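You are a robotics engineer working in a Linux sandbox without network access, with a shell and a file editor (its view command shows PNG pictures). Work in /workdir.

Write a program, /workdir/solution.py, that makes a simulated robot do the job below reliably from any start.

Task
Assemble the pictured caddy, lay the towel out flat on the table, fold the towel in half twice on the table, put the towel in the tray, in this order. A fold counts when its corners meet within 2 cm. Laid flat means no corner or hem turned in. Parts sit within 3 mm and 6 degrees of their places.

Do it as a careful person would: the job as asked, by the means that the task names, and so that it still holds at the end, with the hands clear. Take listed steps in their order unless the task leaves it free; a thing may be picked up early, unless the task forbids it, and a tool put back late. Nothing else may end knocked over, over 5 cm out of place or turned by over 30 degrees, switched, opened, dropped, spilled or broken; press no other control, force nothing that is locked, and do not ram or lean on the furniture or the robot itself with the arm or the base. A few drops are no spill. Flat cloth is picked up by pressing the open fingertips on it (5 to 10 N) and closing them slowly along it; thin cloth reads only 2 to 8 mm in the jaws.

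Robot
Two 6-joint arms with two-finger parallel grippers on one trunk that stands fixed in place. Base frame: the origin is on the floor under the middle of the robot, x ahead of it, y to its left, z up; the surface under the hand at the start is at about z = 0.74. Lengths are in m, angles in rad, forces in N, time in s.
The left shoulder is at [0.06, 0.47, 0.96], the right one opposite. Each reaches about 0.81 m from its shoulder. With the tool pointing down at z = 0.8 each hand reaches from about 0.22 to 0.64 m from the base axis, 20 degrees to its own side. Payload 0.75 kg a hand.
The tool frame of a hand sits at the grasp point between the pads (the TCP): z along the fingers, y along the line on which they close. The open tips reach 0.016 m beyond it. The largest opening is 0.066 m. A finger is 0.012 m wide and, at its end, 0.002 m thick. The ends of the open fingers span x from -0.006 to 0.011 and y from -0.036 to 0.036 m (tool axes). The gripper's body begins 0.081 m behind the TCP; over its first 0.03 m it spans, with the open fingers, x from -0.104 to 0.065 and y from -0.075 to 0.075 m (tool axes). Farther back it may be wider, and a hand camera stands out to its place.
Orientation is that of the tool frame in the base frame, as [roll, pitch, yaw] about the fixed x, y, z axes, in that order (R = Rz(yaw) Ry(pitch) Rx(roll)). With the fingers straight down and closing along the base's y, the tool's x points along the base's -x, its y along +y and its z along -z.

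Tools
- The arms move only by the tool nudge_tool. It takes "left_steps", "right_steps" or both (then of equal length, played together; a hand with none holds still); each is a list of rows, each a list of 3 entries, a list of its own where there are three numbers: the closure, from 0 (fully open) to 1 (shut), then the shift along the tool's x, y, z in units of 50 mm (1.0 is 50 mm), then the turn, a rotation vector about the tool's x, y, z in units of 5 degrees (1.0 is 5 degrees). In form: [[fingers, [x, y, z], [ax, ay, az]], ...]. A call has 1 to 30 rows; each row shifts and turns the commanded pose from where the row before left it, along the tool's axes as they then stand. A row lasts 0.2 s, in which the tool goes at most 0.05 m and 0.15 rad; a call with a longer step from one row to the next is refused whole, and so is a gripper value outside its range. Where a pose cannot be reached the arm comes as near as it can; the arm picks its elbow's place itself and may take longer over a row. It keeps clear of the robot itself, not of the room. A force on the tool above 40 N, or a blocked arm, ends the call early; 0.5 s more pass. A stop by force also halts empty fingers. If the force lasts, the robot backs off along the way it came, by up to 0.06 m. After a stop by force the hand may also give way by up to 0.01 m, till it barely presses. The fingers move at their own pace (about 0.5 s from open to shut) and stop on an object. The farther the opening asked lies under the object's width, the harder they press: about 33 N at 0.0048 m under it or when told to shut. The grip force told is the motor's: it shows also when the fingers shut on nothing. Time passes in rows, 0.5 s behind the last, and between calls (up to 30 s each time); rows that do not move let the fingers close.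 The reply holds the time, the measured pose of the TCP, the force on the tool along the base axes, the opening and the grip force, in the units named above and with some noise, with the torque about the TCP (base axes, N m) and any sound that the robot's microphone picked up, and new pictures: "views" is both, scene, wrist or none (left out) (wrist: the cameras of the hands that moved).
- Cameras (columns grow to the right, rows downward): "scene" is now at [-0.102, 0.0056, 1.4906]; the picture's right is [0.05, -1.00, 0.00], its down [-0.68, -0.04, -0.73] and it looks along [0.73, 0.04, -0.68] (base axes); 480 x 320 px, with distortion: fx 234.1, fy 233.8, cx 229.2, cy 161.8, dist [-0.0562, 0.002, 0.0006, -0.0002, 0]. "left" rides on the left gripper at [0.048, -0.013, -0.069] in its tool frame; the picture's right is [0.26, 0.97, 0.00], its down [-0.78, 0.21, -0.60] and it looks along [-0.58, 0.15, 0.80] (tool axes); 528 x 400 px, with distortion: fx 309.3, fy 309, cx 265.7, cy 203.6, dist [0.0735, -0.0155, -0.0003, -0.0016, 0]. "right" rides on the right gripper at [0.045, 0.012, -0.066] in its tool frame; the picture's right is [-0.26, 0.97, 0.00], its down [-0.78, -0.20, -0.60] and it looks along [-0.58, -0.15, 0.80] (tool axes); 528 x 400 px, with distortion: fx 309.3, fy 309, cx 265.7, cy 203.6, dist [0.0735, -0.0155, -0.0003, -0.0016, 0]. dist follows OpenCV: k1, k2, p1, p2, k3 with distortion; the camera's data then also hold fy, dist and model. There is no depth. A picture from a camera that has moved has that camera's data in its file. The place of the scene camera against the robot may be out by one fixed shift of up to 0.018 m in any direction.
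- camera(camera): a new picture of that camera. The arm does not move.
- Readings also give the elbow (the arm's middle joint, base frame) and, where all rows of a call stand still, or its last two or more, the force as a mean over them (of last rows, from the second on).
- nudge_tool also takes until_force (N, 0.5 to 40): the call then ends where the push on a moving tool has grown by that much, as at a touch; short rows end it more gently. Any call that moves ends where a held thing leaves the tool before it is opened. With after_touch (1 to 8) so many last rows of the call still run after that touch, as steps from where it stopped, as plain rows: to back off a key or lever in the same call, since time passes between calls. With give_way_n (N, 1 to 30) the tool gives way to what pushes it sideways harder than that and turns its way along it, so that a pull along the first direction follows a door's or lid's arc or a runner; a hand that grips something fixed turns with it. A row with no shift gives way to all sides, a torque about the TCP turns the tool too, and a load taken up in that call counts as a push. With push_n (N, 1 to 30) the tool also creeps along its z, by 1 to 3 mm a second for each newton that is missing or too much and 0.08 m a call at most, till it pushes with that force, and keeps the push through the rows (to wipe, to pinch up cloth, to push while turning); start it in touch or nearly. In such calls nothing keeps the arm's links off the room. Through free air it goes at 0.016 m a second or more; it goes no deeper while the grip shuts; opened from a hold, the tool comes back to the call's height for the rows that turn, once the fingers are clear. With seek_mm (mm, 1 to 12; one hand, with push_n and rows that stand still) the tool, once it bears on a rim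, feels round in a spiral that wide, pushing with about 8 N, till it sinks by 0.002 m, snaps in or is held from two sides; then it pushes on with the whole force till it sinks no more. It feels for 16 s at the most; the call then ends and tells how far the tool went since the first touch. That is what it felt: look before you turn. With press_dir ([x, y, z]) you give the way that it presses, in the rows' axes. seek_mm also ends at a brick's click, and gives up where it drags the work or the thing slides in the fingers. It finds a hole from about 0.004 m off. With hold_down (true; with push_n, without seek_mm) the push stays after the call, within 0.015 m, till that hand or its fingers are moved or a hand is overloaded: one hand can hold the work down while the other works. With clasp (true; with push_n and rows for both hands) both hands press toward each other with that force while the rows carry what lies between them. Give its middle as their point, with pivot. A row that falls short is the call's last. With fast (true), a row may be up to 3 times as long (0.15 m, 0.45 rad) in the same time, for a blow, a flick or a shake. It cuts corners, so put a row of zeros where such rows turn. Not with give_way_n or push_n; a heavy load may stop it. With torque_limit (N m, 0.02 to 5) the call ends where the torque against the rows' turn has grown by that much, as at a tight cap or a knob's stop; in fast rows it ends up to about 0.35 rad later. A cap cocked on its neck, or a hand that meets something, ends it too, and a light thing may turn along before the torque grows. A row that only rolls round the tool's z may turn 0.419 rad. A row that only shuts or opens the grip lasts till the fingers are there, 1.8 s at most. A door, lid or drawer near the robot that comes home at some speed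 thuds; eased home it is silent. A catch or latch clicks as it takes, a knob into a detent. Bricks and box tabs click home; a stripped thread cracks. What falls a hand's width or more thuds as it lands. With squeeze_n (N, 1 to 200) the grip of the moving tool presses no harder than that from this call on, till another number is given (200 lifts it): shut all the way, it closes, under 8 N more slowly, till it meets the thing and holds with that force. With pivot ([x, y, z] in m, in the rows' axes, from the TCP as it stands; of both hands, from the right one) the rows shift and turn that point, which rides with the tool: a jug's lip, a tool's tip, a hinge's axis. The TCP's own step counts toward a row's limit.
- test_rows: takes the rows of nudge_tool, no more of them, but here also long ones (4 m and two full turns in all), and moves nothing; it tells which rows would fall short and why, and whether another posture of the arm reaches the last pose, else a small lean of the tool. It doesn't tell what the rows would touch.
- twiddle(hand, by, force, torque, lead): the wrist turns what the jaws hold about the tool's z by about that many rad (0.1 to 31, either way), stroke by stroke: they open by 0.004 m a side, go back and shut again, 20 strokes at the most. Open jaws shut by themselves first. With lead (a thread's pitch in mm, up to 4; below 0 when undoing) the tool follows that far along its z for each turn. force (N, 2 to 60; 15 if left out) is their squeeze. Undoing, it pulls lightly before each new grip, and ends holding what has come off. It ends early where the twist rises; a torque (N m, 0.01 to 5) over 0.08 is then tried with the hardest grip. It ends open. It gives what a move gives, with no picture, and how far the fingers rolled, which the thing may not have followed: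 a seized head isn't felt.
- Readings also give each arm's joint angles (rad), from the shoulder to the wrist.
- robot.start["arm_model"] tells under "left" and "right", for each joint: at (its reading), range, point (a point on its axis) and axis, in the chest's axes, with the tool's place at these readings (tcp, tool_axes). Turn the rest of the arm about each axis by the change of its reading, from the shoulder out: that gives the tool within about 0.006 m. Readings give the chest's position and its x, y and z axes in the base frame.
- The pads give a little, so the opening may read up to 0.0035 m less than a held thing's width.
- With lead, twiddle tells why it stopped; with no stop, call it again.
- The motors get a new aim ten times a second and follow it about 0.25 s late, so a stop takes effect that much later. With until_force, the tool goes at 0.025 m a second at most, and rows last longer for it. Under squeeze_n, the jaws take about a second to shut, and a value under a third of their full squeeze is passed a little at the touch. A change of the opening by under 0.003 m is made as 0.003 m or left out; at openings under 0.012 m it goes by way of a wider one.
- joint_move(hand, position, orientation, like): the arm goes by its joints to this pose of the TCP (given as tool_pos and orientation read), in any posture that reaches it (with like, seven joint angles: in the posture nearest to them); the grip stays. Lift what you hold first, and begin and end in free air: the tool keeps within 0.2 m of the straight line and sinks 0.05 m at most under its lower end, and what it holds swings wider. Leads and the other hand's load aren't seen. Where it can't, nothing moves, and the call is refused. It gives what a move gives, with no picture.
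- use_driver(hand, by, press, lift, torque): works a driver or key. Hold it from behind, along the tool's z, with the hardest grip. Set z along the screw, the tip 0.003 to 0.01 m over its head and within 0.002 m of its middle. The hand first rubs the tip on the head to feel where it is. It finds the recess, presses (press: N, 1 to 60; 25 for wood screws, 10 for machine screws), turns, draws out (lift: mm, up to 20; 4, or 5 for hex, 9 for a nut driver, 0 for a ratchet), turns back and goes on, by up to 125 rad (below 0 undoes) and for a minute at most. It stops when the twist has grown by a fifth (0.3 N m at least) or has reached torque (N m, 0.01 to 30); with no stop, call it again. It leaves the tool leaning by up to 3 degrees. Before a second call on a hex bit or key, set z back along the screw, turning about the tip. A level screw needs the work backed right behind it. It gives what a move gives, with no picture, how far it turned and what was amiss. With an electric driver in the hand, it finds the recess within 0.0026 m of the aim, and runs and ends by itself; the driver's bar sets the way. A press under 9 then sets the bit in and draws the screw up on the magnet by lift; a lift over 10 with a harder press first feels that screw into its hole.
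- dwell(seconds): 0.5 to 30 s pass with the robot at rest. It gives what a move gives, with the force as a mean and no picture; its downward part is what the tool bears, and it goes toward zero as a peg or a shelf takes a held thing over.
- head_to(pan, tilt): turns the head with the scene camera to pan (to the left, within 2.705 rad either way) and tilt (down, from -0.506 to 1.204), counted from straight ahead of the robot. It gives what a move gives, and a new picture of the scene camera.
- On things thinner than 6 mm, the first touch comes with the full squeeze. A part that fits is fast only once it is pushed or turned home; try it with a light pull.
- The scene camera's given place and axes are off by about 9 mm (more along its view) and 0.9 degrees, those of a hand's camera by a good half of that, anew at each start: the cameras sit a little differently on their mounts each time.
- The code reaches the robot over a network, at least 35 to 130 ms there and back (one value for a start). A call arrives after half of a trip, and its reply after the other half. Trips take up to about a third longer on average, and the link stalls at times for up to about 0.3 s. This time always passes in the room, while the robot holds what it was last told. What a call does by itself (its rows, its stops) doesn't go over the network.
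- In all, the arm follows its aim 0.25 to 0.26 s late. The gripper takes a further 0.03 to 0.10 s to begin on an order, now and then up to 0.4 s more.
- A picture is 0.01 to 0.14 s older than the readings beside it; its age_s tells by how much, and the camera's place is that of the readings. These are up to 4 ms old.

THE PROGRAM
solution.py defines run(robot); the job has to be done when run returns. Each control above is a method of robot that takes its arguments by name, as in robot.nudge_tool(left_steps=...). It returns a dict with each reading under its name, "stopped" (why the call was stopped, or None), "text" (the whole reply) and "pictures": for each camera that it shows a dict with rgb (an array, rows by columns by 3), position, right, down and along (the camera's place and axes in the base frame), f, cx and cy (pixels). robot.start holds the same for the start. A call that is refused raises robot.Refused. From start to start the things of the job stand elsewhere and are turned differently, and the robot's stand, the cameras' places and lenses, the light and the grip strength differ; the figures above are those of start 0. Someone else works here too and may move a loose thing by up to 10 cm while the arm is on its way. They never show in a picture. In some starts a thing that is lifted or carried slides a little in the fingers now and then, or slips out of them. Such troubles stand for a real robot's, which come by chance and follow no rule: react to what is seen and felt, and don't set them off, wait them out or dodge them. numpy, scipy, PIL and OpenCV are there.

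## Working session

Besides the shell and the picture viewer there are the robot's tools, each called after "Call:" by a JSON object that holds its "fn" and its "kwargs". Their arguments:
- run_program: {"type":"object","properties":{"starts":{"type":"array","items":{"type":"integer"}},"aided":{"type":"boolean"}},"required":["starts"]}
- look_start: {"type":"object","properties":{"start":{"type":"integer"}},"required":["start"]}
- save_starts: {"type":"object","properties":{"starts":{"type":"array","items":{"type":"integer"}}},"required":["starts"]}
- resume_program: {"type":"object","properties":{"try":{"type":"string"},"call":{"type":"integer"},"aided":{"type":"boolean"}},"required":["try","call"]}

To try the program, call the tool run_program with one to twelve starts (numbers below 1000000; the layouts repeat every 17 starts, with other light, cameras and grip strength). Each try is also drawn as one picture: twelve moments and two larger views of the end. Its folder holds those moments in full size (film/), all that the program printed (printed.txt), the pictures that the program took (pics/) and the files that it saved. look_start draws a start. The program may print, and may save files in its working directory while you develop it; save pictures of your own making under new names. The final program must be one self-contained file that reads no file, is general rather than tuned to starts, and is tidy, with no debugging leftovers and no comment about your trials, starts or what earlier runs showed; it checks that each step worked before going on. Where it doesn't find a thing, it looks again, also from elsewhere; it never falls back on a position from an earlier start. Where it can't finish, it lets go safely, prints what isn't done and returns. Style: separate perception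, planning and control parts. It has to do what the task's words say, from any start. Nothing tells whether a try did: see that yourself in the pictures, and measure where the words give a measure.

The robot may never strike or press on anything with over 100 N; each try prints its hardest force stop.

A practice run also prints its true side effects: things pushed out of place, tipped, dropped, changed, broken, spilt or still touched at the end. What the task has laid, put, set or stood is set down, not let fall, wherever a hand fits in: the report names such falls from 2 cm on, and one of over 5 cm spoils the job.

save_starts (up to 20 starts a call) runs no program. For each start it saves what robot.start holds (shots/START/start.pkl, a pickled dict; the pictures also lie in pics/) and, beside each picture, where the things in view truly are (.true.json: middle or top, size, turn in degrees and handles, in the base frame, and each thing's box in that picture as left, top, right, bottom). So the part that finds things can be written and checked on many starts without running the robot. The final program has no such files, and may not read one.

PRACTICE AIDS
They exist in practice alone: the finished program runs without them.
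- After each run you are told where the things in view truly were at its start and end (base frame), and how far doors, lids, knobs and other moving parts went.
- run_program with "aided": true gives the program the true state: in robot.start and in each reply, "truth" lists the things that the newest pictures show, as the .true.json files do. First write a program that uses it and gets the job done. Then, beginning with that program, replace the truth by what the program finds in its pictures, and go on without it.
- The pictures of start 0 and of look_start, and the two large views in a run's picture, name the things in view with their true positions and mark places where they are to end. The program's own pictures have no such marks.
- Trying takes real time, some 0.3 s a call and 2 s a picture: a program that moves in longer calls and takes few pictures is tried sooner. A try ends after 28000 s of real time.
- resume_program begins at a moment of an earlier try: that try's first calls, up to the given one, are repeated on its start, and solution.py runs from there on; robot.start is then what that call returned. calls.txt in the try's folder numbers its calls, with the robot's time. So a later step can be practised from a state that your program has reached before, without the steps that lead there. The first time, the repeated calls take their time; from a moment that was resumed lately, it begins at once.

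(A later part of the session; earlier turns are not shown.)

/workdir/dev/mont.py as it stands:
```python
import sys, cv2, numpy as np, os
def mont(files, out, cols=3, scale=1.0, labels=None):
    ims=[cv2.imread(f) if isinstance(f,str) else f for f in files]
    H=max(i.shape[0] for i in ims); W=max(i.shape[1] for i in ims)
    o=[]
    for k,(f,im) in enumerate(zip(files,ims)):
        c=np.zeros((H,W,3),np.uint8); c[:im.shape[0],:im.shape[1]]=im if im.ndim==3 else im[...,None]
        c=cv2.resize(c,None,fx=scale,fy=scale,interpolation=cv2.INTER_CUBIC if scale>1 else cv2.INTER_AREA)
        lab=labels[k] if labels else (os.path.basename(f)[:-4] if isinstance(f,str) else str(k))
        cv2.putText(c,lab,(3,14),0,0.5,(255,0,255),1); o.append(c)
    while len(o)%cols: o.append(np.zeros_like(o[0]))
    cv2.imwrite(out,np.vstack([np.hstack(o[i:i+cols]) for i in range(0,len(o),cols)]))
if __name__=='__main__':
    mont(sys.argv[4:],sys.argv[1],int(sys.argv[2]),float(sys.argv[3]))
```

```bash
cd /workdir; for s in 1 2; do echo == $s; grep -E 'survey|MOVE|hem|sheet|EAR|RETRY|free|peak|FLAT|tail' runs/062_start$s/notes.txt | cut -c1-150 | sed 's/, /,/g'; done
```

```text
== 1
survey # 6 t 7 [[542,239,5],[424,239,1],[560,284,41],[677,394,1]] open 0.25 top 0.801
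  free [674,401] 83 0.6
  tail [134,166] dist 206 angle 134
survey # 30 t 78 [[432,240,1],[332,314,13],[472,276,1],[619,266,27]] open 0.28 top 0.785
  tail [79,66] dist 269 angle 174
  hem 315 wav 20 [105,93] False area 0.61
  left peak on top # 55 True
  peak [443,395] 91
MOVE turn 429
survey # 76 t 192 [[541,491,16],[412,444,1],[363,1,3],[504,49,2]] open 0.74 top 0.765
  hem 474 wav 13 [105,89] True area 0.79
  hem 474 wav 13 [105,89] True area 0.79
MOVE fling 414
survey # 95 t 237 [[610,540,0],[370,483,1],[333,36,13],[653,81,21]] open 0.95 top 0.762
  sheet [474,327,450,273] yaw 3 flaw 30 blunt [4,3,5,2] ang [91,101,91,91] area 0.96
  hem 475 wav 12 [91,101] True area 0.96
  hem 475 wav 12 [91,101] True area 0.96
MOVE fling 416
survey # 114 t 277 [[614,548,-3],[385,482,1],[336,41,11],[657,86,22]] open 0.95 top 0.762
  sheet [470,323,447,272] yaw 2 flaw 29 blunt [6,2,7,2] ang [102,102,83,96] area 0.96
  hem 461 wav 12 [102,102] True area 0.96
  hem 461 wav 12 [102,102] True area 0.96
MOVE turn 414
survey # 130 t 314 [[458,529,1],[563,477,2],[486,75,4],[358,98,1]] open 0.6 top 0.769
  hem 439 wav 24 [107,92] False area 0.63
  hem 439 wav 24 [107,92] False area 0.63
MOVE turn 400
survey # 153 t 365 [[521,491,14],[416,499,1],[329,54,4],[535,50,3]] open 0.76 top 0.763
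  hem 470 wav 8 [88,92] True area 0.79
  hem 470 wav 8 [88,92] True area 0.79
MOVE fling 392
survey # 172 t 410 [[626,534,1],[363,483,2],[319,45,4],[641,77,23]] open 0.94 top 0.763
  sheet [464,326,464,287] yaw 0 flaw 24 blunt [6,4,7,1] ang [92,84,102,85] area 0.96
  hem 457 wav 17 [92,84] False area 0.96
  hem 457 wav 17 [92,84] False area 0.96
MOVE turn 421
survey # 195 t 460 [[405,539,6],[545,497,3],[494,55,5],[384,103,1]] open 0.66 top 0.768
  hem 444 wav 10 [100,144] False area 0.68
  free [594,48] 86 0.4
  tail [100,181] dist 243 angle 91
  tail [88,136] dist 228 angle 88
  hem 418 wav 6 [161,91] False area 0.67
  peak [361,146] 91
MOVE turn 408
survey # 254 t 589 [[386,114,1],[561,69,16],[494,523,26],[577,463,10]] open 0.44 top 0.777
  hem 428 wav 45 [101,99] False area 0.45
  hem 428 wav 45 [101,99] False area 0.45
MOVE turn 429
survey # 276 t 637 [[521,3,2],[436,144,7],[524,505,11],[447,348,17]] open 0.4 top 0.776
  hem 499 wav 67 [64,61] False area 0.43
  free [579,-4] 118 0.5
  tail [126,150] dist 214 angle 96
survey # 301 t 702 [[628,276,1],[569,291,18],[378,279,1],[334,260,21]] open 0.31 top 0.799
  tail [136,38] dist 224 angle 122
  peak [411,403] 108
MOVE turn 426
survey # 347 t 806 [[354,65,6],[513,63,8],[575,505,2],[411,489,8]] open 0.69 top 0.76
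  hem 423 wav 13 [137,100] False area 0.73
  hem 423 wav 13 [137,100] False area 0.73
MOVE turn 377
survey # 369 t 851 [[518,68,3],[315,82,3],[388,499,15],[523,495,16]] open 0.77 top 0.766
  hem 415 wav 5 [154,96] False area 0.79
  hem 415 wav 5 [154,96] False area 0.79
RETRY # 380 a place on the towel is out of reach <- lay_flat take_near_side take_side side_pinch edge_pinch pinch_pose
survey # 386 t 883 [[502,75,3],[297,88,4],[366,504,17],[501,502,17]] open 0.76 top 0.764
  hem 443 wav 19 [130,100] False area 0.77
  hem 443 wav 19 [130,100] False area 0.77
MOVE slide right [6,56]
survey # 395 t 904 [[532,66,3],[336,54,4],[351,496,14],[491,495,16]] open 0.76 top 0.764
  hem 471 wav 25 [120,94] False area 0.78
RETRY # 414 a place on the towel is out of reach <- lay_flat take_near_side take_side side_pinch edge_pinch pinch_pose
survey # 419 t 950 [[507,68,3],[298,69,4],[322,510,1],[481,492,17]] open 0.77 top 0.764
  hem 451 wav 9 [81,99] True area 0.79
  free [572,68] 89 0.6
  tail [70,101] dist 270 angle 131
  hem 479 wav 34 [116,155] False area 0.49
  peak [483,94] 102
RETRY # 461 a place on the towel is out of reach <- lay_flat take_long_hem take_tip tip_pinch edge_pinch pinch_pose
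survey # 471 t 1076 [[696,361,24],[533,254,1],[424,227,1],[319,266,11]] open 0.24 top 0.795
== 2
survey # 5 t 8 [[557,187,9],[469,136,2],[562,245,29],[565,443,1]] open 0.24 top 0.814
  free [463,145] 76 1.0
  tail [72,124] dist 268 angle 101
  hem 428 wav 25 [99,107] False area 0.58
  peak [333,282] 94
MOVE turn 400
survey # 59 t 142 [[490,447,3],[272,444,2],[267,-26,1],[478,-9,2]] open 0.83 top 0.757
  hem 471 wav 11 [99,88] True area 0.87
  hem 471 wav 11 [99,88] True area 0.87
MOVE fling 396
survey # 80 t 187 [[598,474,1],[279,442,1],[303,-18,9],[628,9,18]] open 0.98 top 0.758
  sheet [471,329,476,295] yaw 3 flaw 31 blunt [9,5,7,4] ang [74,89,86,93] area 1.01
  hem 468 wav 17 [74,89] False area 1.01
  hem 468 wav 17 [74,89] False area 1.01
MOVE turn 427
survey # 97 t 233 [[322,445,1],[484,452,3],[457,-7,7],[334,12,1]] open 0.73 top 0.773
  hem 447 wav 19 [76,139] False area 0.77
  hem 447 wav 19 [76,139] False area 0.77
MOVE turn 394
survey # 120 t 284 [[477,446,5],[332,444,1],[283,-18,1],[497,14,24]] open 0.74 top 0.789
  hem 472 wav 20 [95,84] False area 0.76
  hem 472 wav 20 [95,84] False area 0.76
MOVE turn 415
survey # 136 t 325 [[372,459,1],[482,447,2],[470,-3,3],[307,43,1]] open 0.73 top 0.776
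  hem 446 wav 12 [93,138] False area 0.76
  free [315,19] 135 0.6
  tail [114,-6] dist 265 angle 53
  left peak on top # 168 False
  peak [296,102] 86
MOVE turn 416
survey # 201 t 478 [[540,10,1],[320,10,8],[463,155,3],[466,429,15]] open 0.38 top 0.774
  hem 457 wav 65 [82,96] False area 0.39
  free [471,446] 81 1.0
  tail [85,87] dist 258 angle 81
  hem 351 wav 3 [91,153] False area 0.7
  peak [298,314] 93
MOVE turn 434
survey # 262 t 633 [[381,-67,4],[503,6,5],[467,412,4],[322,352,25]] open 0.66 top 0.78
  hem 464 wav 18 [114,108] False area 0.7
  hem 464 wav 18 [114,108] False area 0.7
MOVE turn 404
survey # 284 t 684 [[403,16,9],[276,34,12],[373,493,2],[488,424,30]] open 0.66 top 0.77
  hem 452 wav 4 [114,101] True area 0.67
  hem 452 wav 4 [114,101] True area 0.67
RETRY # 296 a move ended early: it fell short <- lay_flat take_near_side take_side pinch press_down bear play
survey # 304 t 724 [[390,21,7],[260,46,9],[356,493,1],[483,426,25]] open 0.66 top 0.765
  hem 438 wav 11 [91,97] True area 0.68
  hem 438 wav 11 [91,97] True area 0.68
MOVE fling 382
survey # 323 t 771 [[634,10,1],[303,0,7],[273,455,2],[593,448,1]] open 0.96 top 0.763
  sheet [461,328,453,315] yaw 4 flaw 17 blunt [10,5,5,8] ang [68,94,99,117] area 0.99
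  hem 457 wav 8 [68,94] True area 0.99
  hem 457 wav 8 [68,94] True area 0.99
MOVE turn 397
survey # 339 t 818 [[280,-10,1],[452,-12,10],[461,463,4],[323,414,23]] open 0.71 top 0.763
  hem 475 wav 15 [86,93] False area 0.73
  hem 475 wav 15 [86,93] False area 0.73
MOVE turn 425
survey # 356 t 863 [[430,5,5],[300,25,4],[363,493,4],[466,426,20]] open 0.68 top 0.761
  hem 455 wav 4 [101,95] True area 0.7
  hem 455 wav 4 [101,95] True area 0.7
MOVE fling 398
survey # 374 t 909 [[634,-2,1],[301,0,5],[280,454,4],[604,454,1]] open 0.95 top 0.756
  sheet [459,331,469,333] yaw 3 flaw 12 blunt [8,5,5,3] ang [75,97,95,124] area 0.98
  hem 456 wav 11 [75,97] True area 0.98
  hem 456 wav 11 [75,97] True area 0.98
MOVE fling 390
survey # 392 t 950 [[635,-9,1],[300,-2,6],[279,447,1],[587,441,1]] open 0.92 top 0.763
  sheet [457,330,468,318] yaw 3 flaw 20 blunt [11,4,4,3] ang [68,97,90,133] area 0.95
  hem 449 wav 16 [68,97] False area 0.95
  free [286,448] 77 0.9
  tail [49,-45] dist 341 angle 71
  tail [77,33] dist 328 angle 73
  left peak on top # 436 False
  peak [318,68] 89
    self.take_long_hem()
  File "solution.py",line 2631,in take_long_hem
    return self.take_tip(arm,peak,outline)
```

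```bash
cd /workdir; for s in 4 6 15; do echo == $s; grep -E 'survey|MOVE|sheet|EAR|RETRY|free|FLAT' runs/062_start$s/notes.txt | cut -c1-130 | sed 's/, /,/g; s/ top .*//; s/survey //'; done; cat dev/t73.py
```

```text
== 4
# 5 t 8 [[551,311,1],[408,309,1],[431,451,1],[634,516,1]] open 0.3
  free [628,515] 91 0.5
MOVE turn 404
# 56 t 133 [[465,98,4],[316,87,1],[316,558,1],[498,472,23]] open 0.69
MOVE fling 407
# 75 t 175 [[586,59,1],[283,105,1],[302,554,1],[593,492,1]] open 0.95
  sheet [470,311,446,317] yaw -4 flaw 19 blunt [4,3,3,5] ang [91,114,113,111] area 0.98
MOVE fling 404
# 94 t 223 [[585,70,1],[279,109,1],[283,553,1],[615,540,1]] open 0.98
  sheet [466,316,473,328] yaw -3 flaw 17 blunt [4,4,5,5] ang [95,115,102,99] area 1.0
MOVE turn 400
# 113 t 267 [[315,89,1],[506,102,3],[459,528,2],[319,520,11]] open 0.73
MOVE turn 384
# 136 t 317 [[456,110,3],[377,122,1],[340,568,1],[467,526,17]] open 0.62
MOVE fling 400
# 155 t 368 [[573,57,2],[265,107,1],[302,559,1],[632,511,1]] open 0.98
  sheet [474,315,447,336] yaw -6 flaw 21 blunt [5,4,5,4] ang [88,115,102,102] area 1.01
RETRY # 157 a move ended early: it fell short <- lay_flat take_near_side take_side pinch press_down bear play
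# 166 t 393 [[573,57,2],[265,107,1],[302,559,1],[632,511,1]] open 0.98
  sheet [473,314,449,335] yaw -6 flaw 21 blunt [5,4,4,4] ang [86,116,107,99] area 1.01
MOVE turn 414
# 184 t 439 [[333,62,1],[505,100,2],[474,547,3],[285,502,16]] open 0.74
  free [316,56] 88 0.6
MOVE turn 408
# 248 t 603 [[380,560,21],[490,534,15],[486,93,23],[409,125,1]] open 0.61
MOVE turn 412
# 271 t 652 [[464,540,9],[310,527,14],[293,72,6],[488,116,2]] open 0.76
MOVE turn 409
# 304 t 718 [[282,547,14],[493,538,18],[471,110,4],[341,115,1]] open 0.74
MOVE turn 411
# 326 t 769 [[450,534,2],[347,530,16],[281,88,7],[494,113,2]] open 0.69
  free [287,88] 87 0.7
MOVE turn 427
# 394 t 925 [[418,44,3],[497,112,18],[535,538,29],[443,285,6]] open 0.28
  free [419,42] 91 0.7
MOVE turn 430
# 449 t 1064 [[344,528,6],[455,554,19],[463,100,11],[415,93,1]] open 0.58
== 6
# 5 t 8 [[517,206,20],[404,171,1],[477,337,32],[620,391,1]] open 0.26
  free [620,394] 88 0.4
MOVE turn 419
# 52 t 130 [[534,-4,19],[326,18,1],[363,475,1],[536,408,10]] open 0.65
MOVE fling 414
# 70 t 180 [[611,-45,1],[309,-3,1],[305,439,1],[629,425,1]] open 0.98
  sheet [468,318,470,341] yaw -3 flaw 15 blunt [6,4,4,2] ang [89,122,101,126] area 1.0
MOVE turn 389
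# 92 t 223 [[317,-22,1],[511,18,26],[468,403,15],[329,438,1]] open 0.7
MOVE fling 406
# 112 t 265 [[281,15,1],[554,7,12],[573,461,6],[272,450,2]] open 0.91
  sheet [476,305,477,295] yaw 1 flaw 15 blunt [6,6,7,3] ang [94,87,126,88] area 0.91
MOVE fling 399
# 133 t 312 [[279,2,2],[548,8,12],[578,461,6],[262,444,4]] open 0.88
MOVE turn 400
# 149 t 350 [[491,2,2],[367,-6,1],[324,435,1],[480,443,3]] open 0.62
MOVE turn 428
# 177 t 409 [[313,-24,5],[493,4,3],[469,431,3],[316,435,1]] open 0.73
MOVE fling 404
# 195 t 450 [[268,-16,1],[557,-1,15],[584,455,3],[313,433,1]] open 0.88
  free [292,449] 88 1.0
MOVE turn 426
# 261 t 604 [[460,4,3],[330,28,1],[355,404,18],[519,444,27]] open 0.63
MOVE turn 350
# 295 t 668 [[308,10,1],[506,40,2],[530,425,3],[350,389,1]] open 0.66
MOVE turn 353
# 316 t 708 [[464,14,3],[324,49,1],[401,436,9],[482,433,9]] open 0.61
RETRY # 318 a move ended early: stopped in row 9 (right hand): the force on the tool passed its limit at 40 N (the readings are fr
# 327 t 734 [[464,14,3],[324,49,1],[404,437,7],[481,434,9]] open 0.62
  free [349,465] 99 1.3
MOVE turn 432
# 371 t 846 [[352,-8,1],[505,13,6],[531,431,14],[374,450,1]] open 0.58
MOVE fling 411
# 390 t 892 [[289,-16,1],[549,-6,15],[605,437,14],[286,442,1]] open 0.9
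  sheet [478,300,476,311] yaw -3 flaw 26 blunt [5,5,7,4] ang [82,79,122,93] area 0.91
MOVE fling 398
# 408 t 933 [[286,-8,17],[548,0,15],[601,444,10],[284,448,1]] open 0.9
  sheet [471,274,475,308] yaw -1 flaw 15 blunt [5,7,6,5] ang [88,64,126,89] area 0.91
MOVE turn 395
# 433 t 979 [[479,-1,4],[337,25,1],[313,447,6],[484,447,3]] open 0.66
MOVE turn 427
# 473 t 1059 [[341,-8,2],[511,11,2],[522,454,3],[346,456,1]] open 0.69
== 15
# 5 t 8 [[445,93,4],[321,89,1],[432,140,28],[526,297,1]] open 0.24
  free [470,342] 92 0.7
MOVE turn 371
# 56 t 140 [[529,-81,25],[504,-96,59],[467,300,13],[378,273,11]] open 0.33
  free [527,-112] 124 0.7
RETRY # 62 the towel is not where it was seen <- lay_flat take_diagonal take_tip tip_toward
# 68 t 176 [[529,-81,25],[504,-96,59],[467,300,13],[378,273,11]] open 0.33
  free [541,-107] 76 1.0
RETRY # 75 a place on the towel is out of reach <- lay_flat take_diagonal take_tip tip_pinch edge_pinch pinch_pose
# 80 t 213 [[529,-82,25],[504,-99,55],[467,300,13],[378,273,11]] open 0.33
  free [538,340] 110 2.1
# 102 t 276 [[370,15,1],[290,76,1],[549,183,26],[503,187,5]] open 0.26
MOVE turn 381
# 159 t 394 [[339,276,1],[474,286,6],[468,-92,4],[271,-96,1]] open 0.68
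MOVE turn 340
# 183 t 437 [[495,268,16],[293,307,6],[288,-90,2],[474,-73,3]] open 0.7
MOVE fling 365
# 200 t 472 [[536,398,-34],[267,308,1],[306,-92,1],[632,-31,13]] open 0.94
  sheet [449,327,423,285] yaw 6 flaw 30 blunt [3,7,5,2] ang [130,84,86,95] area 0.92
MOVE turn 400
# 220 t 512 [[388,362,7],[480,317,25],[473,-97,3],[290,-48,1]] open 0.63
  free [304,-43] 92 0.8
MOVE turn 425
# 271 t 639 [[270,18,10],[507,-52,20],[542,346,4],[283,351,11]] open 0.67
RETRY # 274 a move ended early: it fell short <- lay_flat take_near_side take_side pinch press_down bear play
# 281 t 662 [[274,18,10],[507,-51,20],[542,346,4],[283,352,11]] open 0.67
MOVE turn 349
# 304 t 708 [[505,-29,37],[333,-62,1],[305,336,1],[502,311,38]] open 0.63
  free [328,344] 96 0.5
MOVE turn 383
# 353 t 819 [[496,-103,1],[479,35,53],[304,306,10],[527,325,10]] open 0.34
  free [491,-103] 104 1.3
RETRY # 360 a place on the towel is out of reach <- lay_flat take_diagonal take_tip tip_pinch edge_pinch pinch_pose
# 368 t 860 [[496,-103,1],[479,35,53],[304,306,10],[527,325,10]] open 0.34
  free [494,-115] 111 1.7
RETRY # 375 a place on the towel is out of reach <- lay_flat take_diagonal take_tip tip_pinch edge_pinch pinch_pose
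# 380 t 896 [[496,-103,1],[479,35,53],[304,306,10],[527,325,10]] open 0.34
  free [494,-115] 110 2.0
RETRY # 387 a place on the towel is out of reach <- lay_flat take_diagonal take_tip tip_pinch edge_pinch pinch_pose
# 392 t 933 [[496,-103,1],[479,35,53],[304,306,10],[527,325,10]] open 0.34
MOVE fetch
# 404 t 963 [[377,144,1],[359,109,4],[563,127,34],[449,112,11]] open 0.29
  free [322,-14] 103 2.5
# 427 t 1032 [[483,119,31],[491,123,26],[375,138,1],[325,171,8]] open 0.22
MOVE turn 385
# 478 t 1138 [[241,-75,1],[475,-98,18],[484,356,10],[358,370,12]] open 0.72
MOVE slide right [9,47]
# 487 t 1162 [[264,-95,1],[479,-97,21],[479,355,6],[340,360,12]] open 0.7
# t73.py RUN pattern scale cols [max per start]: the scene picture of the first survey after each matching note
from d import *
import re,glob
ims=[]; sc=float(sys.argv[3])
for run in [d.split('/')[-1] for r in sys.argv[1].split(',') for d in sorted(glob.glob(f'/workdir/runs/{r}' if '_' in r else f'/workdir/runs/{r}_*'))]:
    L=readlog(run); lines=open(f'/workdir/runs/{run}/notes.txt').read().split('\n'); cnt=0
    for j,line in enumerate(lines):
        if not re.search(sys.argv[2],line): continue
        m=next((m for l in lines[j:] if (m:=re.match(r'survey # (\d+)',l))),None)
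        cnt+=1
        if not m or cnt>int((sys.argv+[99])[5]): continue
        i=next(i for i in range(int(m[1]),-1,-1) if 'scene' in L[i][2].get('pictures',{})); p=L[i][2]['pictures']['scene']
        t=[t for t in L[i][2].get('truth',[]) if t['name']=='towel']; U=[]
        for c in (t[0]['own_corners'] if t else []):
            d=np.array(c)-p['position']; u=np.array([d@p['right'],d@p['down']])/(d@p['along']); u*=1-.056*u@u; U.append(u*p['f']+[p['cx'],p['cy']])
        x0,y0=(np.mean(U,0)-[105,55]).astype(int).clip(0,None) if U else (40,100)
        im=cv2.resize(np.ascontiguousarray(p['rgb'][y0:y0+115,x0:x0+210,::-1]),None,fx=sc,fy=sc,interpolation=cv2.INTER_CUBIC)
        for k,u in enumerate(U): cv2.putText(im,str(k),tuple(((u-[x0,y0])*sc+[-3,4]).astype(int)),0,.35,(255,0,0))
        cv2.putText(im,f'{run.split("start")[1]} #{i} {line.strip()[:14]}',(2,11),0,.4,(0,255,255)); ims.append(im)
tile(ims,int(sys.argv[4]))
```

```bash
cd /workdir; cat dev/r.sh; cat dev/d.py; cat src/42_cloth*
```

```text
#!/bin/bash
cd /workdir; f=$1; shift; python3 dev/$f.py "$@"
from lib import *
import pickle,glob,json,time,os,sys
from mont import mont
np.set_printoptions(precision=3,suppress=True,linewidth=200)
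def readlog(run):
    p=glob.glob(f'/workdir/runs/{run}*/log.pkl') if not os.path.isdir(f'/workdir/runs/{run}') else [f'/workdir/runs/{run}/log.pkl']
    f=open(p[0],'rb'); L=[]
    while True:
        try: L.append(pickle.load(f))
        except Exception: break
    return L[0] if isinstance(L[0],list) else L
class Rb: pass
def load(run):
    L=readlog(run); r=Rb(); r.start=L[0][2]; num=(run if 'start' in run else glob.glob(f'/workdir/runs/{run}*')[0]).split('start')[-1]; k0=f'/workdir/dev/cache/start_{num}.pkl'
    if r.start['t']>0: r.start=pickle.load(open(k0 if os.path.exists(k0) else f'/workdir/shots/{num}/start.pkl','rb'))
    rig=Rig(r); w=rig.w=Workplace(rig)
    if os.path.exists(f'/workdir/dev/cache/h{num}.pkl') and int(run[:3])>19:
        vals,poses,w.toMine,rig.camera.seat,rig.camera.wood=pickle.load(open(f'/workdir/dev/cache/h{num}.pkl','rb'))
    else: vals,poses,w.toMine=pickle.load(open(f'/workdir/dev/cache/{num}.pkl','rb'))
    for u,v in zip(rig.left.model.unknowns+rig.right.model.unknowns+[rig.camera.mount],vals): u.value[:]=v
    w.tray,w.near_edge,w.left_edge=[Body(s,p) for s,p in zip((TRAY,TABLE_EDGE,TABLE_EDGE),poses)]
    V={'scene':[],'left':[],'right':[]}; T={}
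    for i,(n,k,rep) in enumerate(L):
        rig.reading.update(rep); T={**T,**{t['name']:t for t in rep.get('truth',[])}}
        for c,p in rep.get('pictures',{}).items():
            v=View(rig.camera,p) if c=='scene' else getattr(rig,c).view(p); v.call=i; v.truth=T; V[c].append(v)
    return rig,V,T
def bgr(v,sc=1,mask=False):
    im=np.ascontiguousarray(v.rgb[...,::-1]).copy()
    if mask: im[~v.clear]=im[~v.clear]//2+np.uint8([70,0,0])
    return cv2.resize(im,None,fx=sc,fy=sc,interpolation=cv2.INTER_CUBIC)
def dots(im,uv,col=(0,0,255),sc=1,r=1.):
    for u in uv:
        if abs(u).max()<3000: cv2.circle(im,tuple(np.round(((u+.5)*sc-.5)*16).astype(int)),int(r*16),col,-1,cv2.LINE_AA,4)
    return im
def show(v,matches,sc=1,mask=True):
    im=bgr(v,sc,mask)
    for e in matches:
        if e.view is v and len(e.points):
            ok=(abs(e.residuals())<1.3)&(e.weights>0); uv=v.camera.project(apply(e.relative(),e.points))
            dots(im,uv[ok],(0,200,0),sc); dots(im,uv[~ok],(0,0,255),sc)
    return im
def tpose(t,off=0):
    return pose(rot_z(np.radians(t['yaw'])+off),point(t['centre'],t['foot_top_z'][0]))
def crop(v,P,half,sc):
    u=v.project(np.array(P,float)); M=np.float32([[sc,0,(half-u[0]+.5)*sc-.5],[0,sc,(half-u[1]+.5)*sc-.5]])
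    return cv2.warpAffine(bgr(v),M,(int(2*half*sc),)*2,flags=cv2.INTER_CUBIC),lambda uv:uv@M[:,:2].T+M[:,2]
def bestviews(views,P,n,r=.03):
    sc=[]
    for v in views:
        uv=v.project(np.array(P)+circle(r,0)); sc.append(lookup(v.clear,uv).mean()**4/length(v.eye()-P))
    return [views[i] for i in np.argsort(sc)[::-1][:n]]
class Replay:
    class Refused(Exception): pass
    def __init__(s,run): s.L=readlog(run); s.start=s.L[0][2]; s.i=0; s.n=0; s.truth={t['name']:t for r in s.L for t in r[2].get('truth',[])}
    def __getattr__(s,n):
        def f(**k):
            s.i+=1
            assert s.L[s.i][0]==n,(s.i,n,s.L[s.i][0])
            while n=='nudge_tool' and 'views' in k and not s.L[s.i][2].get('pictures'): s.i+=1
            return s.L[s.i][2]
        return f

def topview(views,chart,z=.742):
    return np.uint8(np.dstack([chart.merge(views,[v.smooth[...,c] for v in views],z)[0] for c in (2,1,0)]))
def flip(im): return np.ascontiguousarray(im[::-1,::-1])
def drawtips(o,views,sc=1,truth=None,tips=None):
    im=cv2.resize(topview(views,o.chart),None,fx=sc,fy=sc); c=o.chart.cells
    dots(im,c(o.contour[o.sure])[::3],(0,255,0),sc,.6); dots(im,c(o.contour[~o.sure])[::3],(255,0,0),sc,.6)
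    for t in (o.tips() if tips is None else tips): dots(im,c([t.place+d*heading(t.inward)[:2] for d in (0,.004,.008,.012)]),(0,0,0),sc,1.5)
    if truth is not None: dots(im,c(truth),(255,0,255),sc,2)
    return flip(im)
def tile(ims,cols,name='a'):
    H=max(i.shape[0] for i in ims); W=max(i.shape[1] for i in ims); ims=[np.pad(i,((0,H-i.shape[0]+2),(0,W-i.shape[1]+2),(0,0))) for i in ims]
    ims+=[0*ims[0]]*(-len(ims)%cols); cv2.imwrite(f'/workdir/view/{name}.png',np.vstack([np.hstack(ims[i:i+cols]) for i in range(0,len(ims),cols)]))
# ======================================================================================
# Control: handling cloth
# ======================================================================================

PINCH_FORCE = 7.0
WIPE = 0.025            # how far the fingers wipe over an edge that they let go of
FRICTION_READING = 4.5  # what the joints' friction adds to the reading of a downward push

# How a pinch at an edge is made: the opening, how far the outer finger stands on the cloth, the tilt that
# lowers that finger, the way that the hand goes as it shuts, the least that the jaws then read, and how
# far the edge reaches beyond the fingers once it is laid down.
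Bite = collections.namedtuple("Bite", "opening outer tilt sweep thinnest flap")
SMALL_BITE = Bite(0.03, -0.006, 0.08, 0.0, 0.001, 0.011)
WIDE_BITE = Bite(0.038, -0.006, 0.06, 0.0, 0.001, 0.017)
PLEAT = Bite(0.04, 0.018, 0.0, 0.0, 0.001, 0.035)
TWO_EDGES = Bite(0.032, -0.006, 0.1, 0.02, 0.0019, 0.024)
TWO_FOLDS = Bite(0.04, -0.006, 0.11, 0.024, 0.0019, 0.03)


def bear(rig, motions, force):
    """Ends the motions of some arms with each bearing on what it stands on with a force."""
    motions = [motion.wait(1, press=force + 3).wait(1) for motion in motions]
    for _ in range(4):
        rig.play(*motions)
        readings = {motion.arm: motion.arm.read("mean force") for motion in motions}
        missing = {arm: force + FRICTION_READING - push[2] for arm, push in readings.items() if length(push) < 20}
        motions = [arm.plan().wait(1, press=arm.press + 0.7 * lack).wait(1) for arm, lack in missing.items() if lack > 1.5]
        if not motions:
            return


def press_down(rig, poses, opening, force=PINCH_FORCE):
    """Sets the fingers of some arms down at their poses."""
    bear(rig, [arm.plan().line(shifted(tool, 0.025 * UP), opening=opening).line(shifted(tool, 0.002 * UP), 0.04)
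               for arm, tool in poses.items()], force)


def sweeping(arm, tool, opening, press):
    """A motion that shuts the fingers of a tilted hand so that the higher one stays where it presses
    on the cloth, while the lower one sweeps over the table and turns the edge up against it."""
    side, tilt = np.sign(tool[2, 1]), abs(tool[2, 1])
    arm.opening = width = arm.width
    start, motion = arm.tool, arm.plan().wait(1, press=press)
    pivot, axis = apply(start, [0, side * width / 2, FINGER_TIP]), unit(np.cross(side * tool[:3, 1], UP))
    rotation = start[:3, :3]
    for gap in np.linspace(width, 0, int(width / 0.004) + 2)[1:]:
        more = tilt * opening * (1 / max(gap, opening / SCOOP) - 1 / max(width, opening / SCOOP))
        steeper, same = (pose(each, pivot - each @ [0, side * gap / 2, FINGER_TIP]) for each in (turn(more * axis) @ start[:3, :3], rotation))
        motion.line(reached := steeper if usable(arm.model, steeper) else same, rows=1, opening=gap)
        rotation = reached[:3, :3]
    return motion


def pinch(rig, poses, bite):
    """Presses the open fingers of some arms down astride an edge of the cloth, shuts them slowly
    and eases off. Cloth that slides on the fingers meanwhile ends a call, which is then taken up again."""
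    opening, sweep = bite.opening, bite.sweep
    press_down(rig, poses, opening)
    presses = {arm: arm.press for arm in poses}
    for _ in range(4 if sweep else 0):
        with contextlib.suppress(Stopped):
            if sweeps := [sweeping(arm, tool, opening, presses[arm]) for arm, tool in poses.items() if arm.width > 0.012]:
                rig.play(*sweeps)
            break
    rig.grip(list(poses), 0.0, 1 if sweep else 4)
    lifted = {arm: shifted(arm.tool, 0.012 * UP) for arm in poses}
    for _ in range(2):
        with contextlib.suppress(Stopped):
            return rig.play(*[arm.plan().wait(1, press=0).line(tool, 0.06) for arm, tool in lifted.items()])


def carry(rig, routes, speed=0.15, rotations=None, rows=None, **options):
    """Takes the fingertips of some arms through their routes' places, in step. `rotations` lists
    for an arm the tool's rotation at each place, and `rows` the length of each leg. Fails if cloth
    is lost on the way."""
    motions, holding = [arm.plan() for arm in routes], [arm for arm in routes if arm.holds]
    for leg, places in enumerate(zip(*routes.values())):
        wanted = [rotations[arm][leg] if rotations else pointing_down(upright_yaw(arm.tool)) for arm in routes]
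        seconds = max(max(length(place - fingertips(motion.tool)) / speed, motion.turn_to(place, rotation) / 0.7)
                      for motion, place, rotation in zip(motions, places, wanted))
        for motion, place, rotation in zip(motions, places, wanted):
            motion.carry(place, rows[leg] if rows else int(seconds / ROW_TIME) + 1, rotation)
    views = rig.play(*motions, **options)
    if not all(arm.holds for arm in holding):
        raise Failure("the towel slipped out of the fingers")
    return views


def release(rig, arms, opening=0.03):
    """Opens the fingers and draws them up."""
    rig.grip(arms, opening, 1)
    shift_hands(rig, arms, 0.06 * UP)


def shift_hands(rig, arms, shift, speed=0.15):
    carry(rig, {arm: [arm.tips + shift] for arm in arms}, speed, {arm: [arm.tool[:3, :3]] for arm in arms})


def wiping(arm, way):
    """A motion that wipes by some way just above what the fingers stand on, and leaves it."""
    end, rotation = arm.tips + way + 0.002 * UP, arm.tool[:3, :3]
    return arm.plan().carry(end, 3, rotation).wait(2).carry(end + 0.05 * UP, 2, rotation)


def smooth_out(rig, arms, outward):
    """Lets go of an edge so that the fingers lay down what has stood up between them."""
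    rig.grip(arms, 0.012 + max(arm.width for arm in arms), 1)
    motions = [next((wiping(arm, way * outward) for way in (WIPE, 0.018, 0.01) if feasible(wiping, arm, way * outward)),
                    arm.plan().carry(arm.tips + 0.05 * UP, 2, arm.tool[:3, :3])) for arm in arms]
    with contextlib.suppress(Stopped):
        rig.play(*motions)
    rig.grip(arms, OPENING, 1)


def iron(rig, arm, tool, outward, opening):
    """Turns the tip of a corner back out: the fingers are set down shut behind it, and the inner
    one holds the cloth while the outer one strokes over the tip."""
    rig.play(arm.plan().goto(shifted(tool, 0.04 * UP), opening=0.0))
    press_down(rig, {arm: tool}, 0.0, 4.0)
    way = arm.tool[:3, 1] * np.sign(arm.tool[:3, 1] @ outward)
    with contextlib.suppress(Stopped):
        rig.play(arm.plan().shift(way * opening / 2, rows=7, opening=opening).wait(3).wait(1, press=0))
    release(rig, [arm], opening)


def drag(rig, paths, rotations):
    """Slides cloth over what it lies on, with the shut fingers of some arms pressed on it.
    The paths list a place for each row."""
    starts = {arm: arm.model.tool(arm.plan().reach(path[0], rotations[arm])) for arm, path in paths.items()}
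    rig.play(*[arm.plan().goto(shifted(tool, 0.05 * UP), opening=0.0) for arm, tool in starts.items()])
    press_down(rig, starts, 0.0, 4.0)
    motions = []
    for arm, path in paths.items():
        motion, sunk = arm.plan(), arm.tips[2] - path[0][2]
        for place in path[1:]:
            joints = reaching(arm.model, place + sunk * UP, rotations[arm], motion.steps[-1][0])
            motion.add([motion.steps[-1][0] if joints is None else joints])
        motions.append(motion.wait(1, press=0))
    with contextlib.suppress(Stopped):
        rig.play(*motions)
    release(rig, list(paths), 0.0)
    rig.grip(list(paths), OPENING, 1)
```

```bash
cd /workdir; sh dev/r.sh t73 062_start1,062_start2,062_start4,062_start6 'MOVE fling' 2.3 4 4
```

```text
(no output)
```

View /workdir/view/a.png

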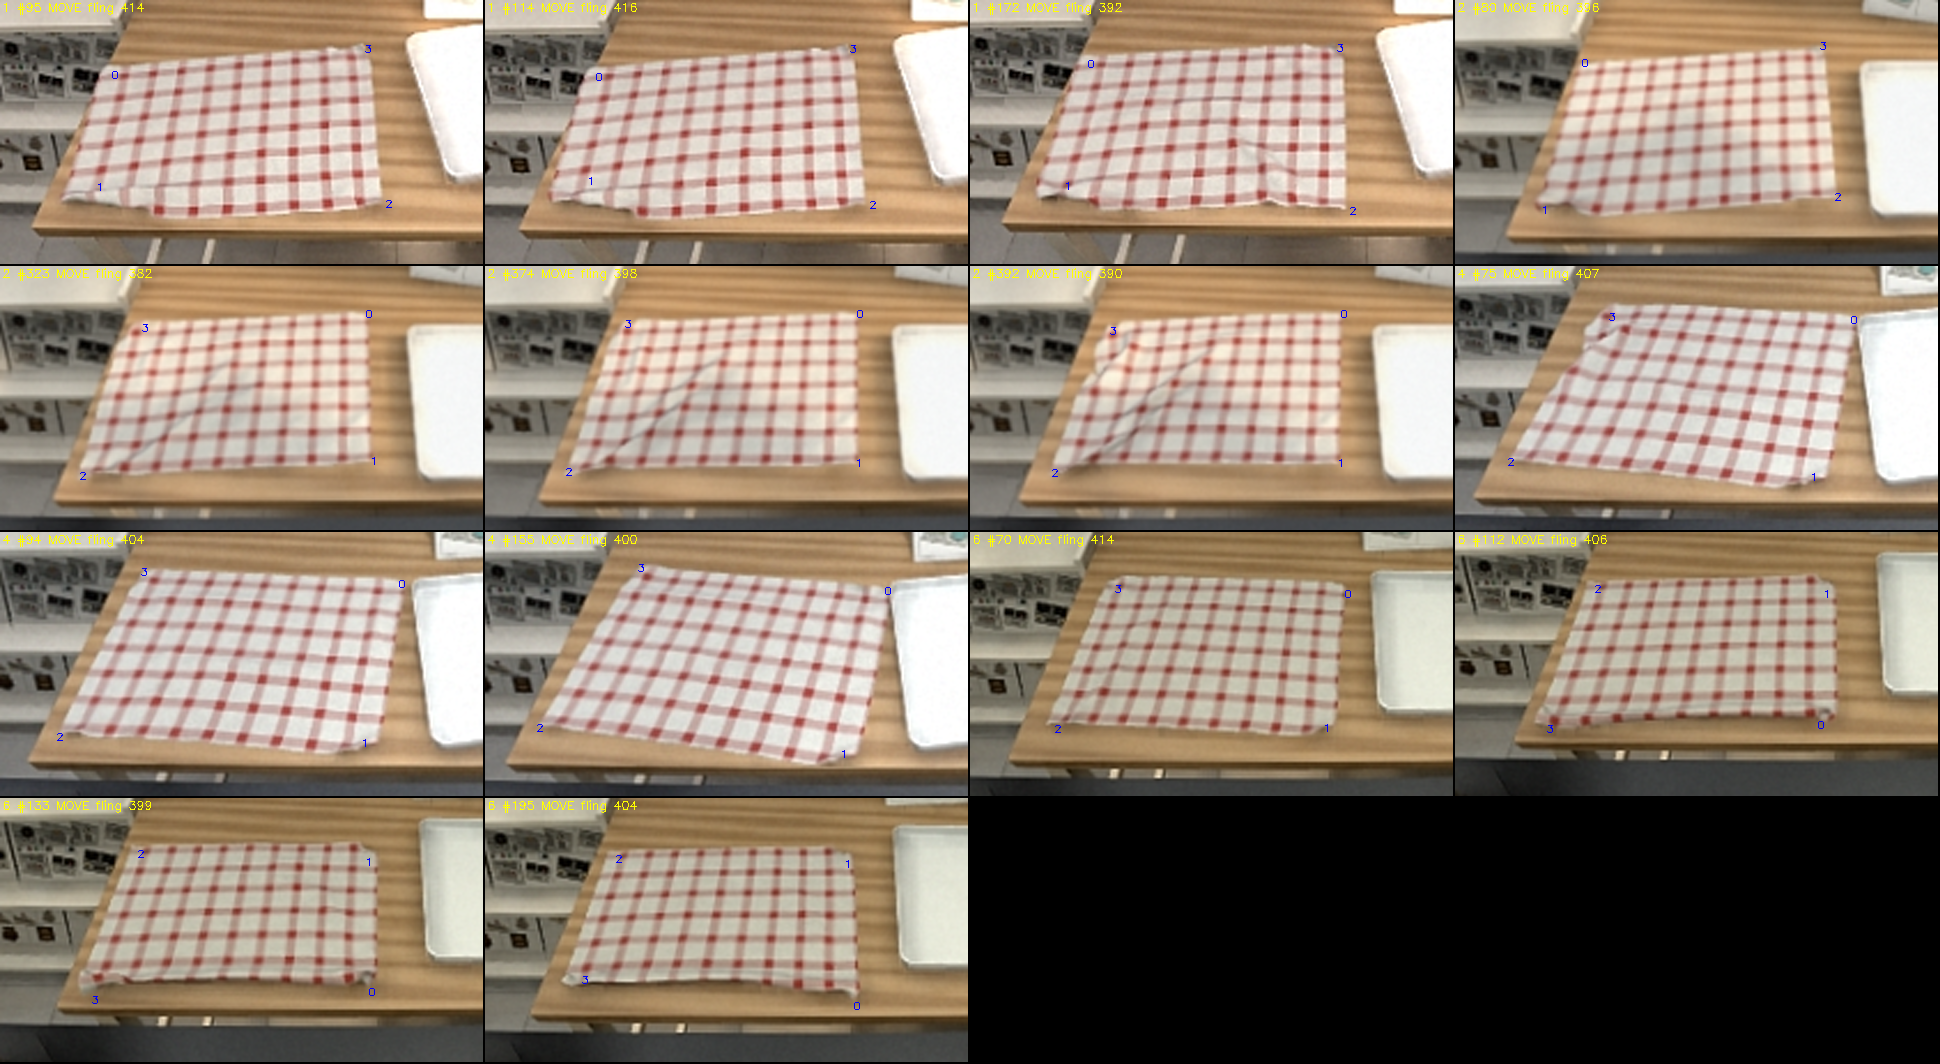

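```bash
cd /workdir; for s in 0 3 8 10 16 22 26; do echo == $s; awk '/FLAT/{print; exit} {print}' runs/062_start$s/notes.txt | grep -E 'survey|MOVE|sheet|EAR|FLAT' | uniq | cut -c1-130 | sed 's/, /,/g; s/ top .*//; s/survey //'; done
```

```text
== 0
# 5 t 8 [[547,221,1],[428,112,12],[525,191,57],[525,415,1]] open 0.25
# 51 t 136 [[321,106,2],[302,263,1],[411,266,1],[590,233,2]] open 0.28
# 61 t 170 [[321,106,2],[302,263,1],[411,266,1],[590,233,2]] open 0.28
# 84 t 236 [[343,178,1],[272,191,2],[417,266,11],[650,238,1]] open 0.33
# 102 t 281 [[553,256,1],[575,259,1],[244,164,1],[303,134,13]] open 0.31
MOVE turn 386
# 154 t 395 [[283,-50,1],[550,-16,1],[541,399,1],[261,419,10]] open 0.76
MOVE fling 416
# 175 t 443 [[295,-26,3],[631,-23,1],[624,450,1],[296,443,12]] open 0.99
  sheet [475,329,475,334] yaw -1 flaw 10 blunt [3,5,5,6] ang [100,89,98,101] area 1.02
  EAR # 176 c 0 gap 2 true in 0 z 3 at [294,-26]
  EAR # 177 c 1 gap 1 true in -1 z 1 at [629,-23]
  EAR # 178 c 2 gap 1 true in 0 z 1 at [628,446]
  EAR # 179 c 3 gap 3 true in 2 z 12 at [295,445]
# 181 t 465 [[295,-26,3],[631,-23,1],[624,450,1],[296,443,12]] open 0.99
FLAT # 181 t 465 {} 0.99
== 3
# 5 t 7 [[577,325,2],[455,256,29],[496,315,69],[580,552,1]] open 0.24
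MOVE turn 427
# 54 t 129 [[390,66,1],[513,139,2],[476,565,7],[310,530,8]] open 0.67
MOVE fling 347
# 73 t 175 [[345,87,1],[491,103,1],[623,528,1],[287,534,9]] open 0.81
MOVE turn 407
# 99 t 228 [[493,107,3],[362,100,1],[287,557,8],[462,567,13]] open 0.72
MOVE fling 391
# 121 t 282 [[641,88,1],[312,89,1],[296,553,3],[632,564,1]] open 0.99
  sheet [464,331,473,330] yaw 2 flaw 6 blunt [3,3,4,6] ang [89,94,98,86] area 1.01
  EAR # 122 c 1 gap 0 true in 0 z 1 at [310,90]
  EAR # 123 c 0 gap 2 true in 2 z 1 at [643,87]
  EAR # 124 c 3 gap 1 true in 0 z 1 at [633,564]
  EAR # 125 c 2 gap 2 true in 0 z 3 at [296,553]
# 127 t 303 [[641,88,1],[312,89,1],[296,553,3],[632,564,1]] open 0.99
FLAT # 127 t 303 {} 0.99
== 8
# 6 t 8 [[532,237,1],[404,290,34],[468,363,7],[689,433,1]] open 0.28
# 50 t 126 [[265,227,11],[479,245,1],[506,297,5],[647,293,5]] open 0.28
# 79 t 205 [[617,303,20],[400,194,7],[368,240,1],[322,246,3]] open 0.27
# 96 t 252 [[261,325,11],[449,179,1],[544,255,13],[377,298,42]] open 0.29
MOVE turn 426
# 143 t 356 [[492,469,38],[293,472,8],[313,2,6],[485,63,2]] open 0.74
MOVE fling 411
# 166 t 405 [[573,487,1],[290,500,11],[311,42,2],[627,74,20]] open 0.96
  sheet [471,335,463,321] yaw 3 flaw 11 blunt [4,4,4,4] ang [104,87,113,100] area 1.0
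  EAR # 167 c 2 gap 3 true in 0 z 2 at [309,44]
  EAR # 168 c 3 gap 14 true in 18 z 20 at [644,64]
  EAR # 169 c 3 gap 13 true in 18 z 20 at [643,64]
  EAR # 170 c 0 gap 1 true in 31 z 1 at [601,502]
  EAR # 171 c 1 gap 3 true in 5 z 11 at [291,509]
# 173 t 428 [[573,487,1],[290,500,11],[311,42,2],[627,74,20]] open 0.96
MOVE turn 409
# 189 t 468 [[296,508,3],[498,503,10],[485,31,2],[317,54,1]] open 0.78
MOVE turn 420
# 211 t 518 [[481,505,6],[282,491,14],[299,19,1],[469,64,2]] open 0.78
MOVE fling 413
# 230 t 559 [[632,509,5],[298,502,10],[283,44,1],[586,60,19]] open 0.96
  sheet [467,322,469,334] yaw -3 flaw 11 blunt [4,9,7,6] ang [96,74,111,82] area 0.99
  EAR # 231 c 2 gap 8 true in 5 z 1 at [276,44]
  EAR # 232 c 3 gap 13 true in 21 z 19 at [603,47]
  EAR # 233 c 3 gap 14 true in 22 z 19 at [604,45]
  EAR # 234 c 0 gap 0 true in 3 z 5 at [633,511]
  EAR # 235 c 1 gap 1 true in 3 z 10 at [300,509]
# 237 t 581 [[632,509,5],[298,502,10],[283,44,1],[586,60,19]] open 0.96
FLAT # 237 t 581 {} 0.96
== 10
# 5 t 7 [[504,273,25],[394,239,1],[531,329,55],[548,431,4]] open 0.23
MOVE turn 425
# 42 t 109 [[569,24,2],[389,47,1],[420,518,1],[591,429,1]] open 0.55
MOVE fling 424
# 61 t 156 [[685,7,1],[350,17,1],[348,483,1],[683,478,1]] open 0.98
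  sheet [468,340,471,333] yaw 0 flaw 7 blunt [5,6,5,5] ang [89,90,95,98] area 1.01
  EAR # 62 c 1 gap 5 true in 4 z 1 at [349,12]
  EAR # 63 c 0 gap 1 true in -2 z 1 at [685,10]
  EAR # 64 c 3 gap 3 true in 3 z 1 at [685,480]
  EAR # 65 c 2 gap 1 true in -1 z 1 at [349,482]
# 67 t 176 [[685,7,1],[350,17,1],[348,483,1],[683,478,1]] open 0.98
FLAT # 67 t 176 {} 0.98
== 16
# 5 t 8 [[519,145,1],[428,86,7],[497,243,44],[517,388,1]] open 0.24
MOVE turn 388
# 45 t 108 [[562,-63,15],[400,-53,1],[404,421,1],[594,397,1]] open 0.57
# 67 t 156 [[682,-88,3],[349,-63,2],[370,397,1],[698,383,1]] open 0.98
  sheet [464,328,475,331] yaw -2 flaw 8 blunt [6,6,4,4] ang [81,86,92,100] area 1.01
  EAR # 68 c 1 gap 6 true in 4 z 2 at [352,-71]
  EAR # 69 c 0 gap 4 true in 4 z 3 at [685,-91]
  EAR # 70 c 3 gap 3 true in 5 z 1 at [701,386]
  EAR # 71 c 2 gap 3 true in 0 z 1 at [365,393]
# 73 t 177 [[682,-88,3],[349,-63,2],[370,397,1],[698,383,1]] open 0.98
FLAT # 73 t 177 {} 0.98
== 22
# 5 t 8 [[540,150,4],[432,129,33],[520,178,57],[566,416,1]] open 0.23
MOVE turn 427
# 48 t 132 [[465,-116,4],[516,-41,23],[526,393,1],[351,322,7]] open 0.64
MOVE turn 371
# 68 t 171 [[645,-36,1],[353,-13,19],[361,416,1],[589,380,4]] open 0.71
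MOVE turn 351
# 88 t 216 [[383,-74,1],[546,-43,3],[523,368,3],[327,350,4]] open 0.71
MOVE turn 384
# 141 t 354 [[577,-41,3],[342,-28,28],[431,273,1],[624,320,16]] open 0.57
MOVE turn 427
# 193 t 478 [[535,398,3],[341,408,13],[294,-46,1],[532,-49,35]] open 0.81
MOVE slide right [4,19]
# 202 t 501 [[530,396,3],[335,399,13],[321,-63,2],[534,-49,36]] open 0.78
MOVE fling 408
# 222 t 545 [[682,405,8],[359,396,14],[353,-67,1],[689,-67,9]] open 1.0
  sheet [477,331,474,325] yaw 0 flaw 7 blunt [8,7,6,5] ang [93,87,79,85] area 1.01
  EAR # 223 c 2 gap 2 true in 0 z 1 at [353,-68]
  EAR # 224 c 3 gap -2 true in 2 z 9 at [689,-70]
  EAR # 225 c 0 gap 2 true in 4 z 8 at [683,409]
  EAR # 226 c 1 gap 7 true in 10 z 14 at [353,404]
# 228 t 565 [[682,405,8],[359,396,14],[353,-67,1],[689,-67,9]] open 1.0
FLAT # 228 t 565 {} 1.0
== 26
# 5 t 7 [[483,227,1],[348,273,4],[390,324,22],[620,429,1]] open 0.27
MOVE turn 403
# 57 t 137 [[343,24,1],[528,74,2],[466,510,3],[301,481,24]] open 0.72
MOVE fling 381
# 75 t 178 [[271,64,7],[603,56,11],[613,526,3],[284,506,23]] open 0.97
  sheet [460,321,480,331] yaw -1 flaw 8 blunt [6,2,7,5] ang [103,93,89,89] area 0.99
  EAR # 76 c 0 gap -3 true in -2 z 7 at [273,65]
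  EAR # 77 c 1 gap 7 true in 6 z 11 at [602,47]
  EAR # 78 c 2 gap 1 true in 2 z 3 at [614,529]
  EAR # 79 c 3 gap 2 true in 5 z 23 at [280,510]
# 81 t 198 [[271,64,7],[603,56,11],[613,526,3],[284,506,23]] open 0.97
FLAT # 81 t 198 {} 0.97
```

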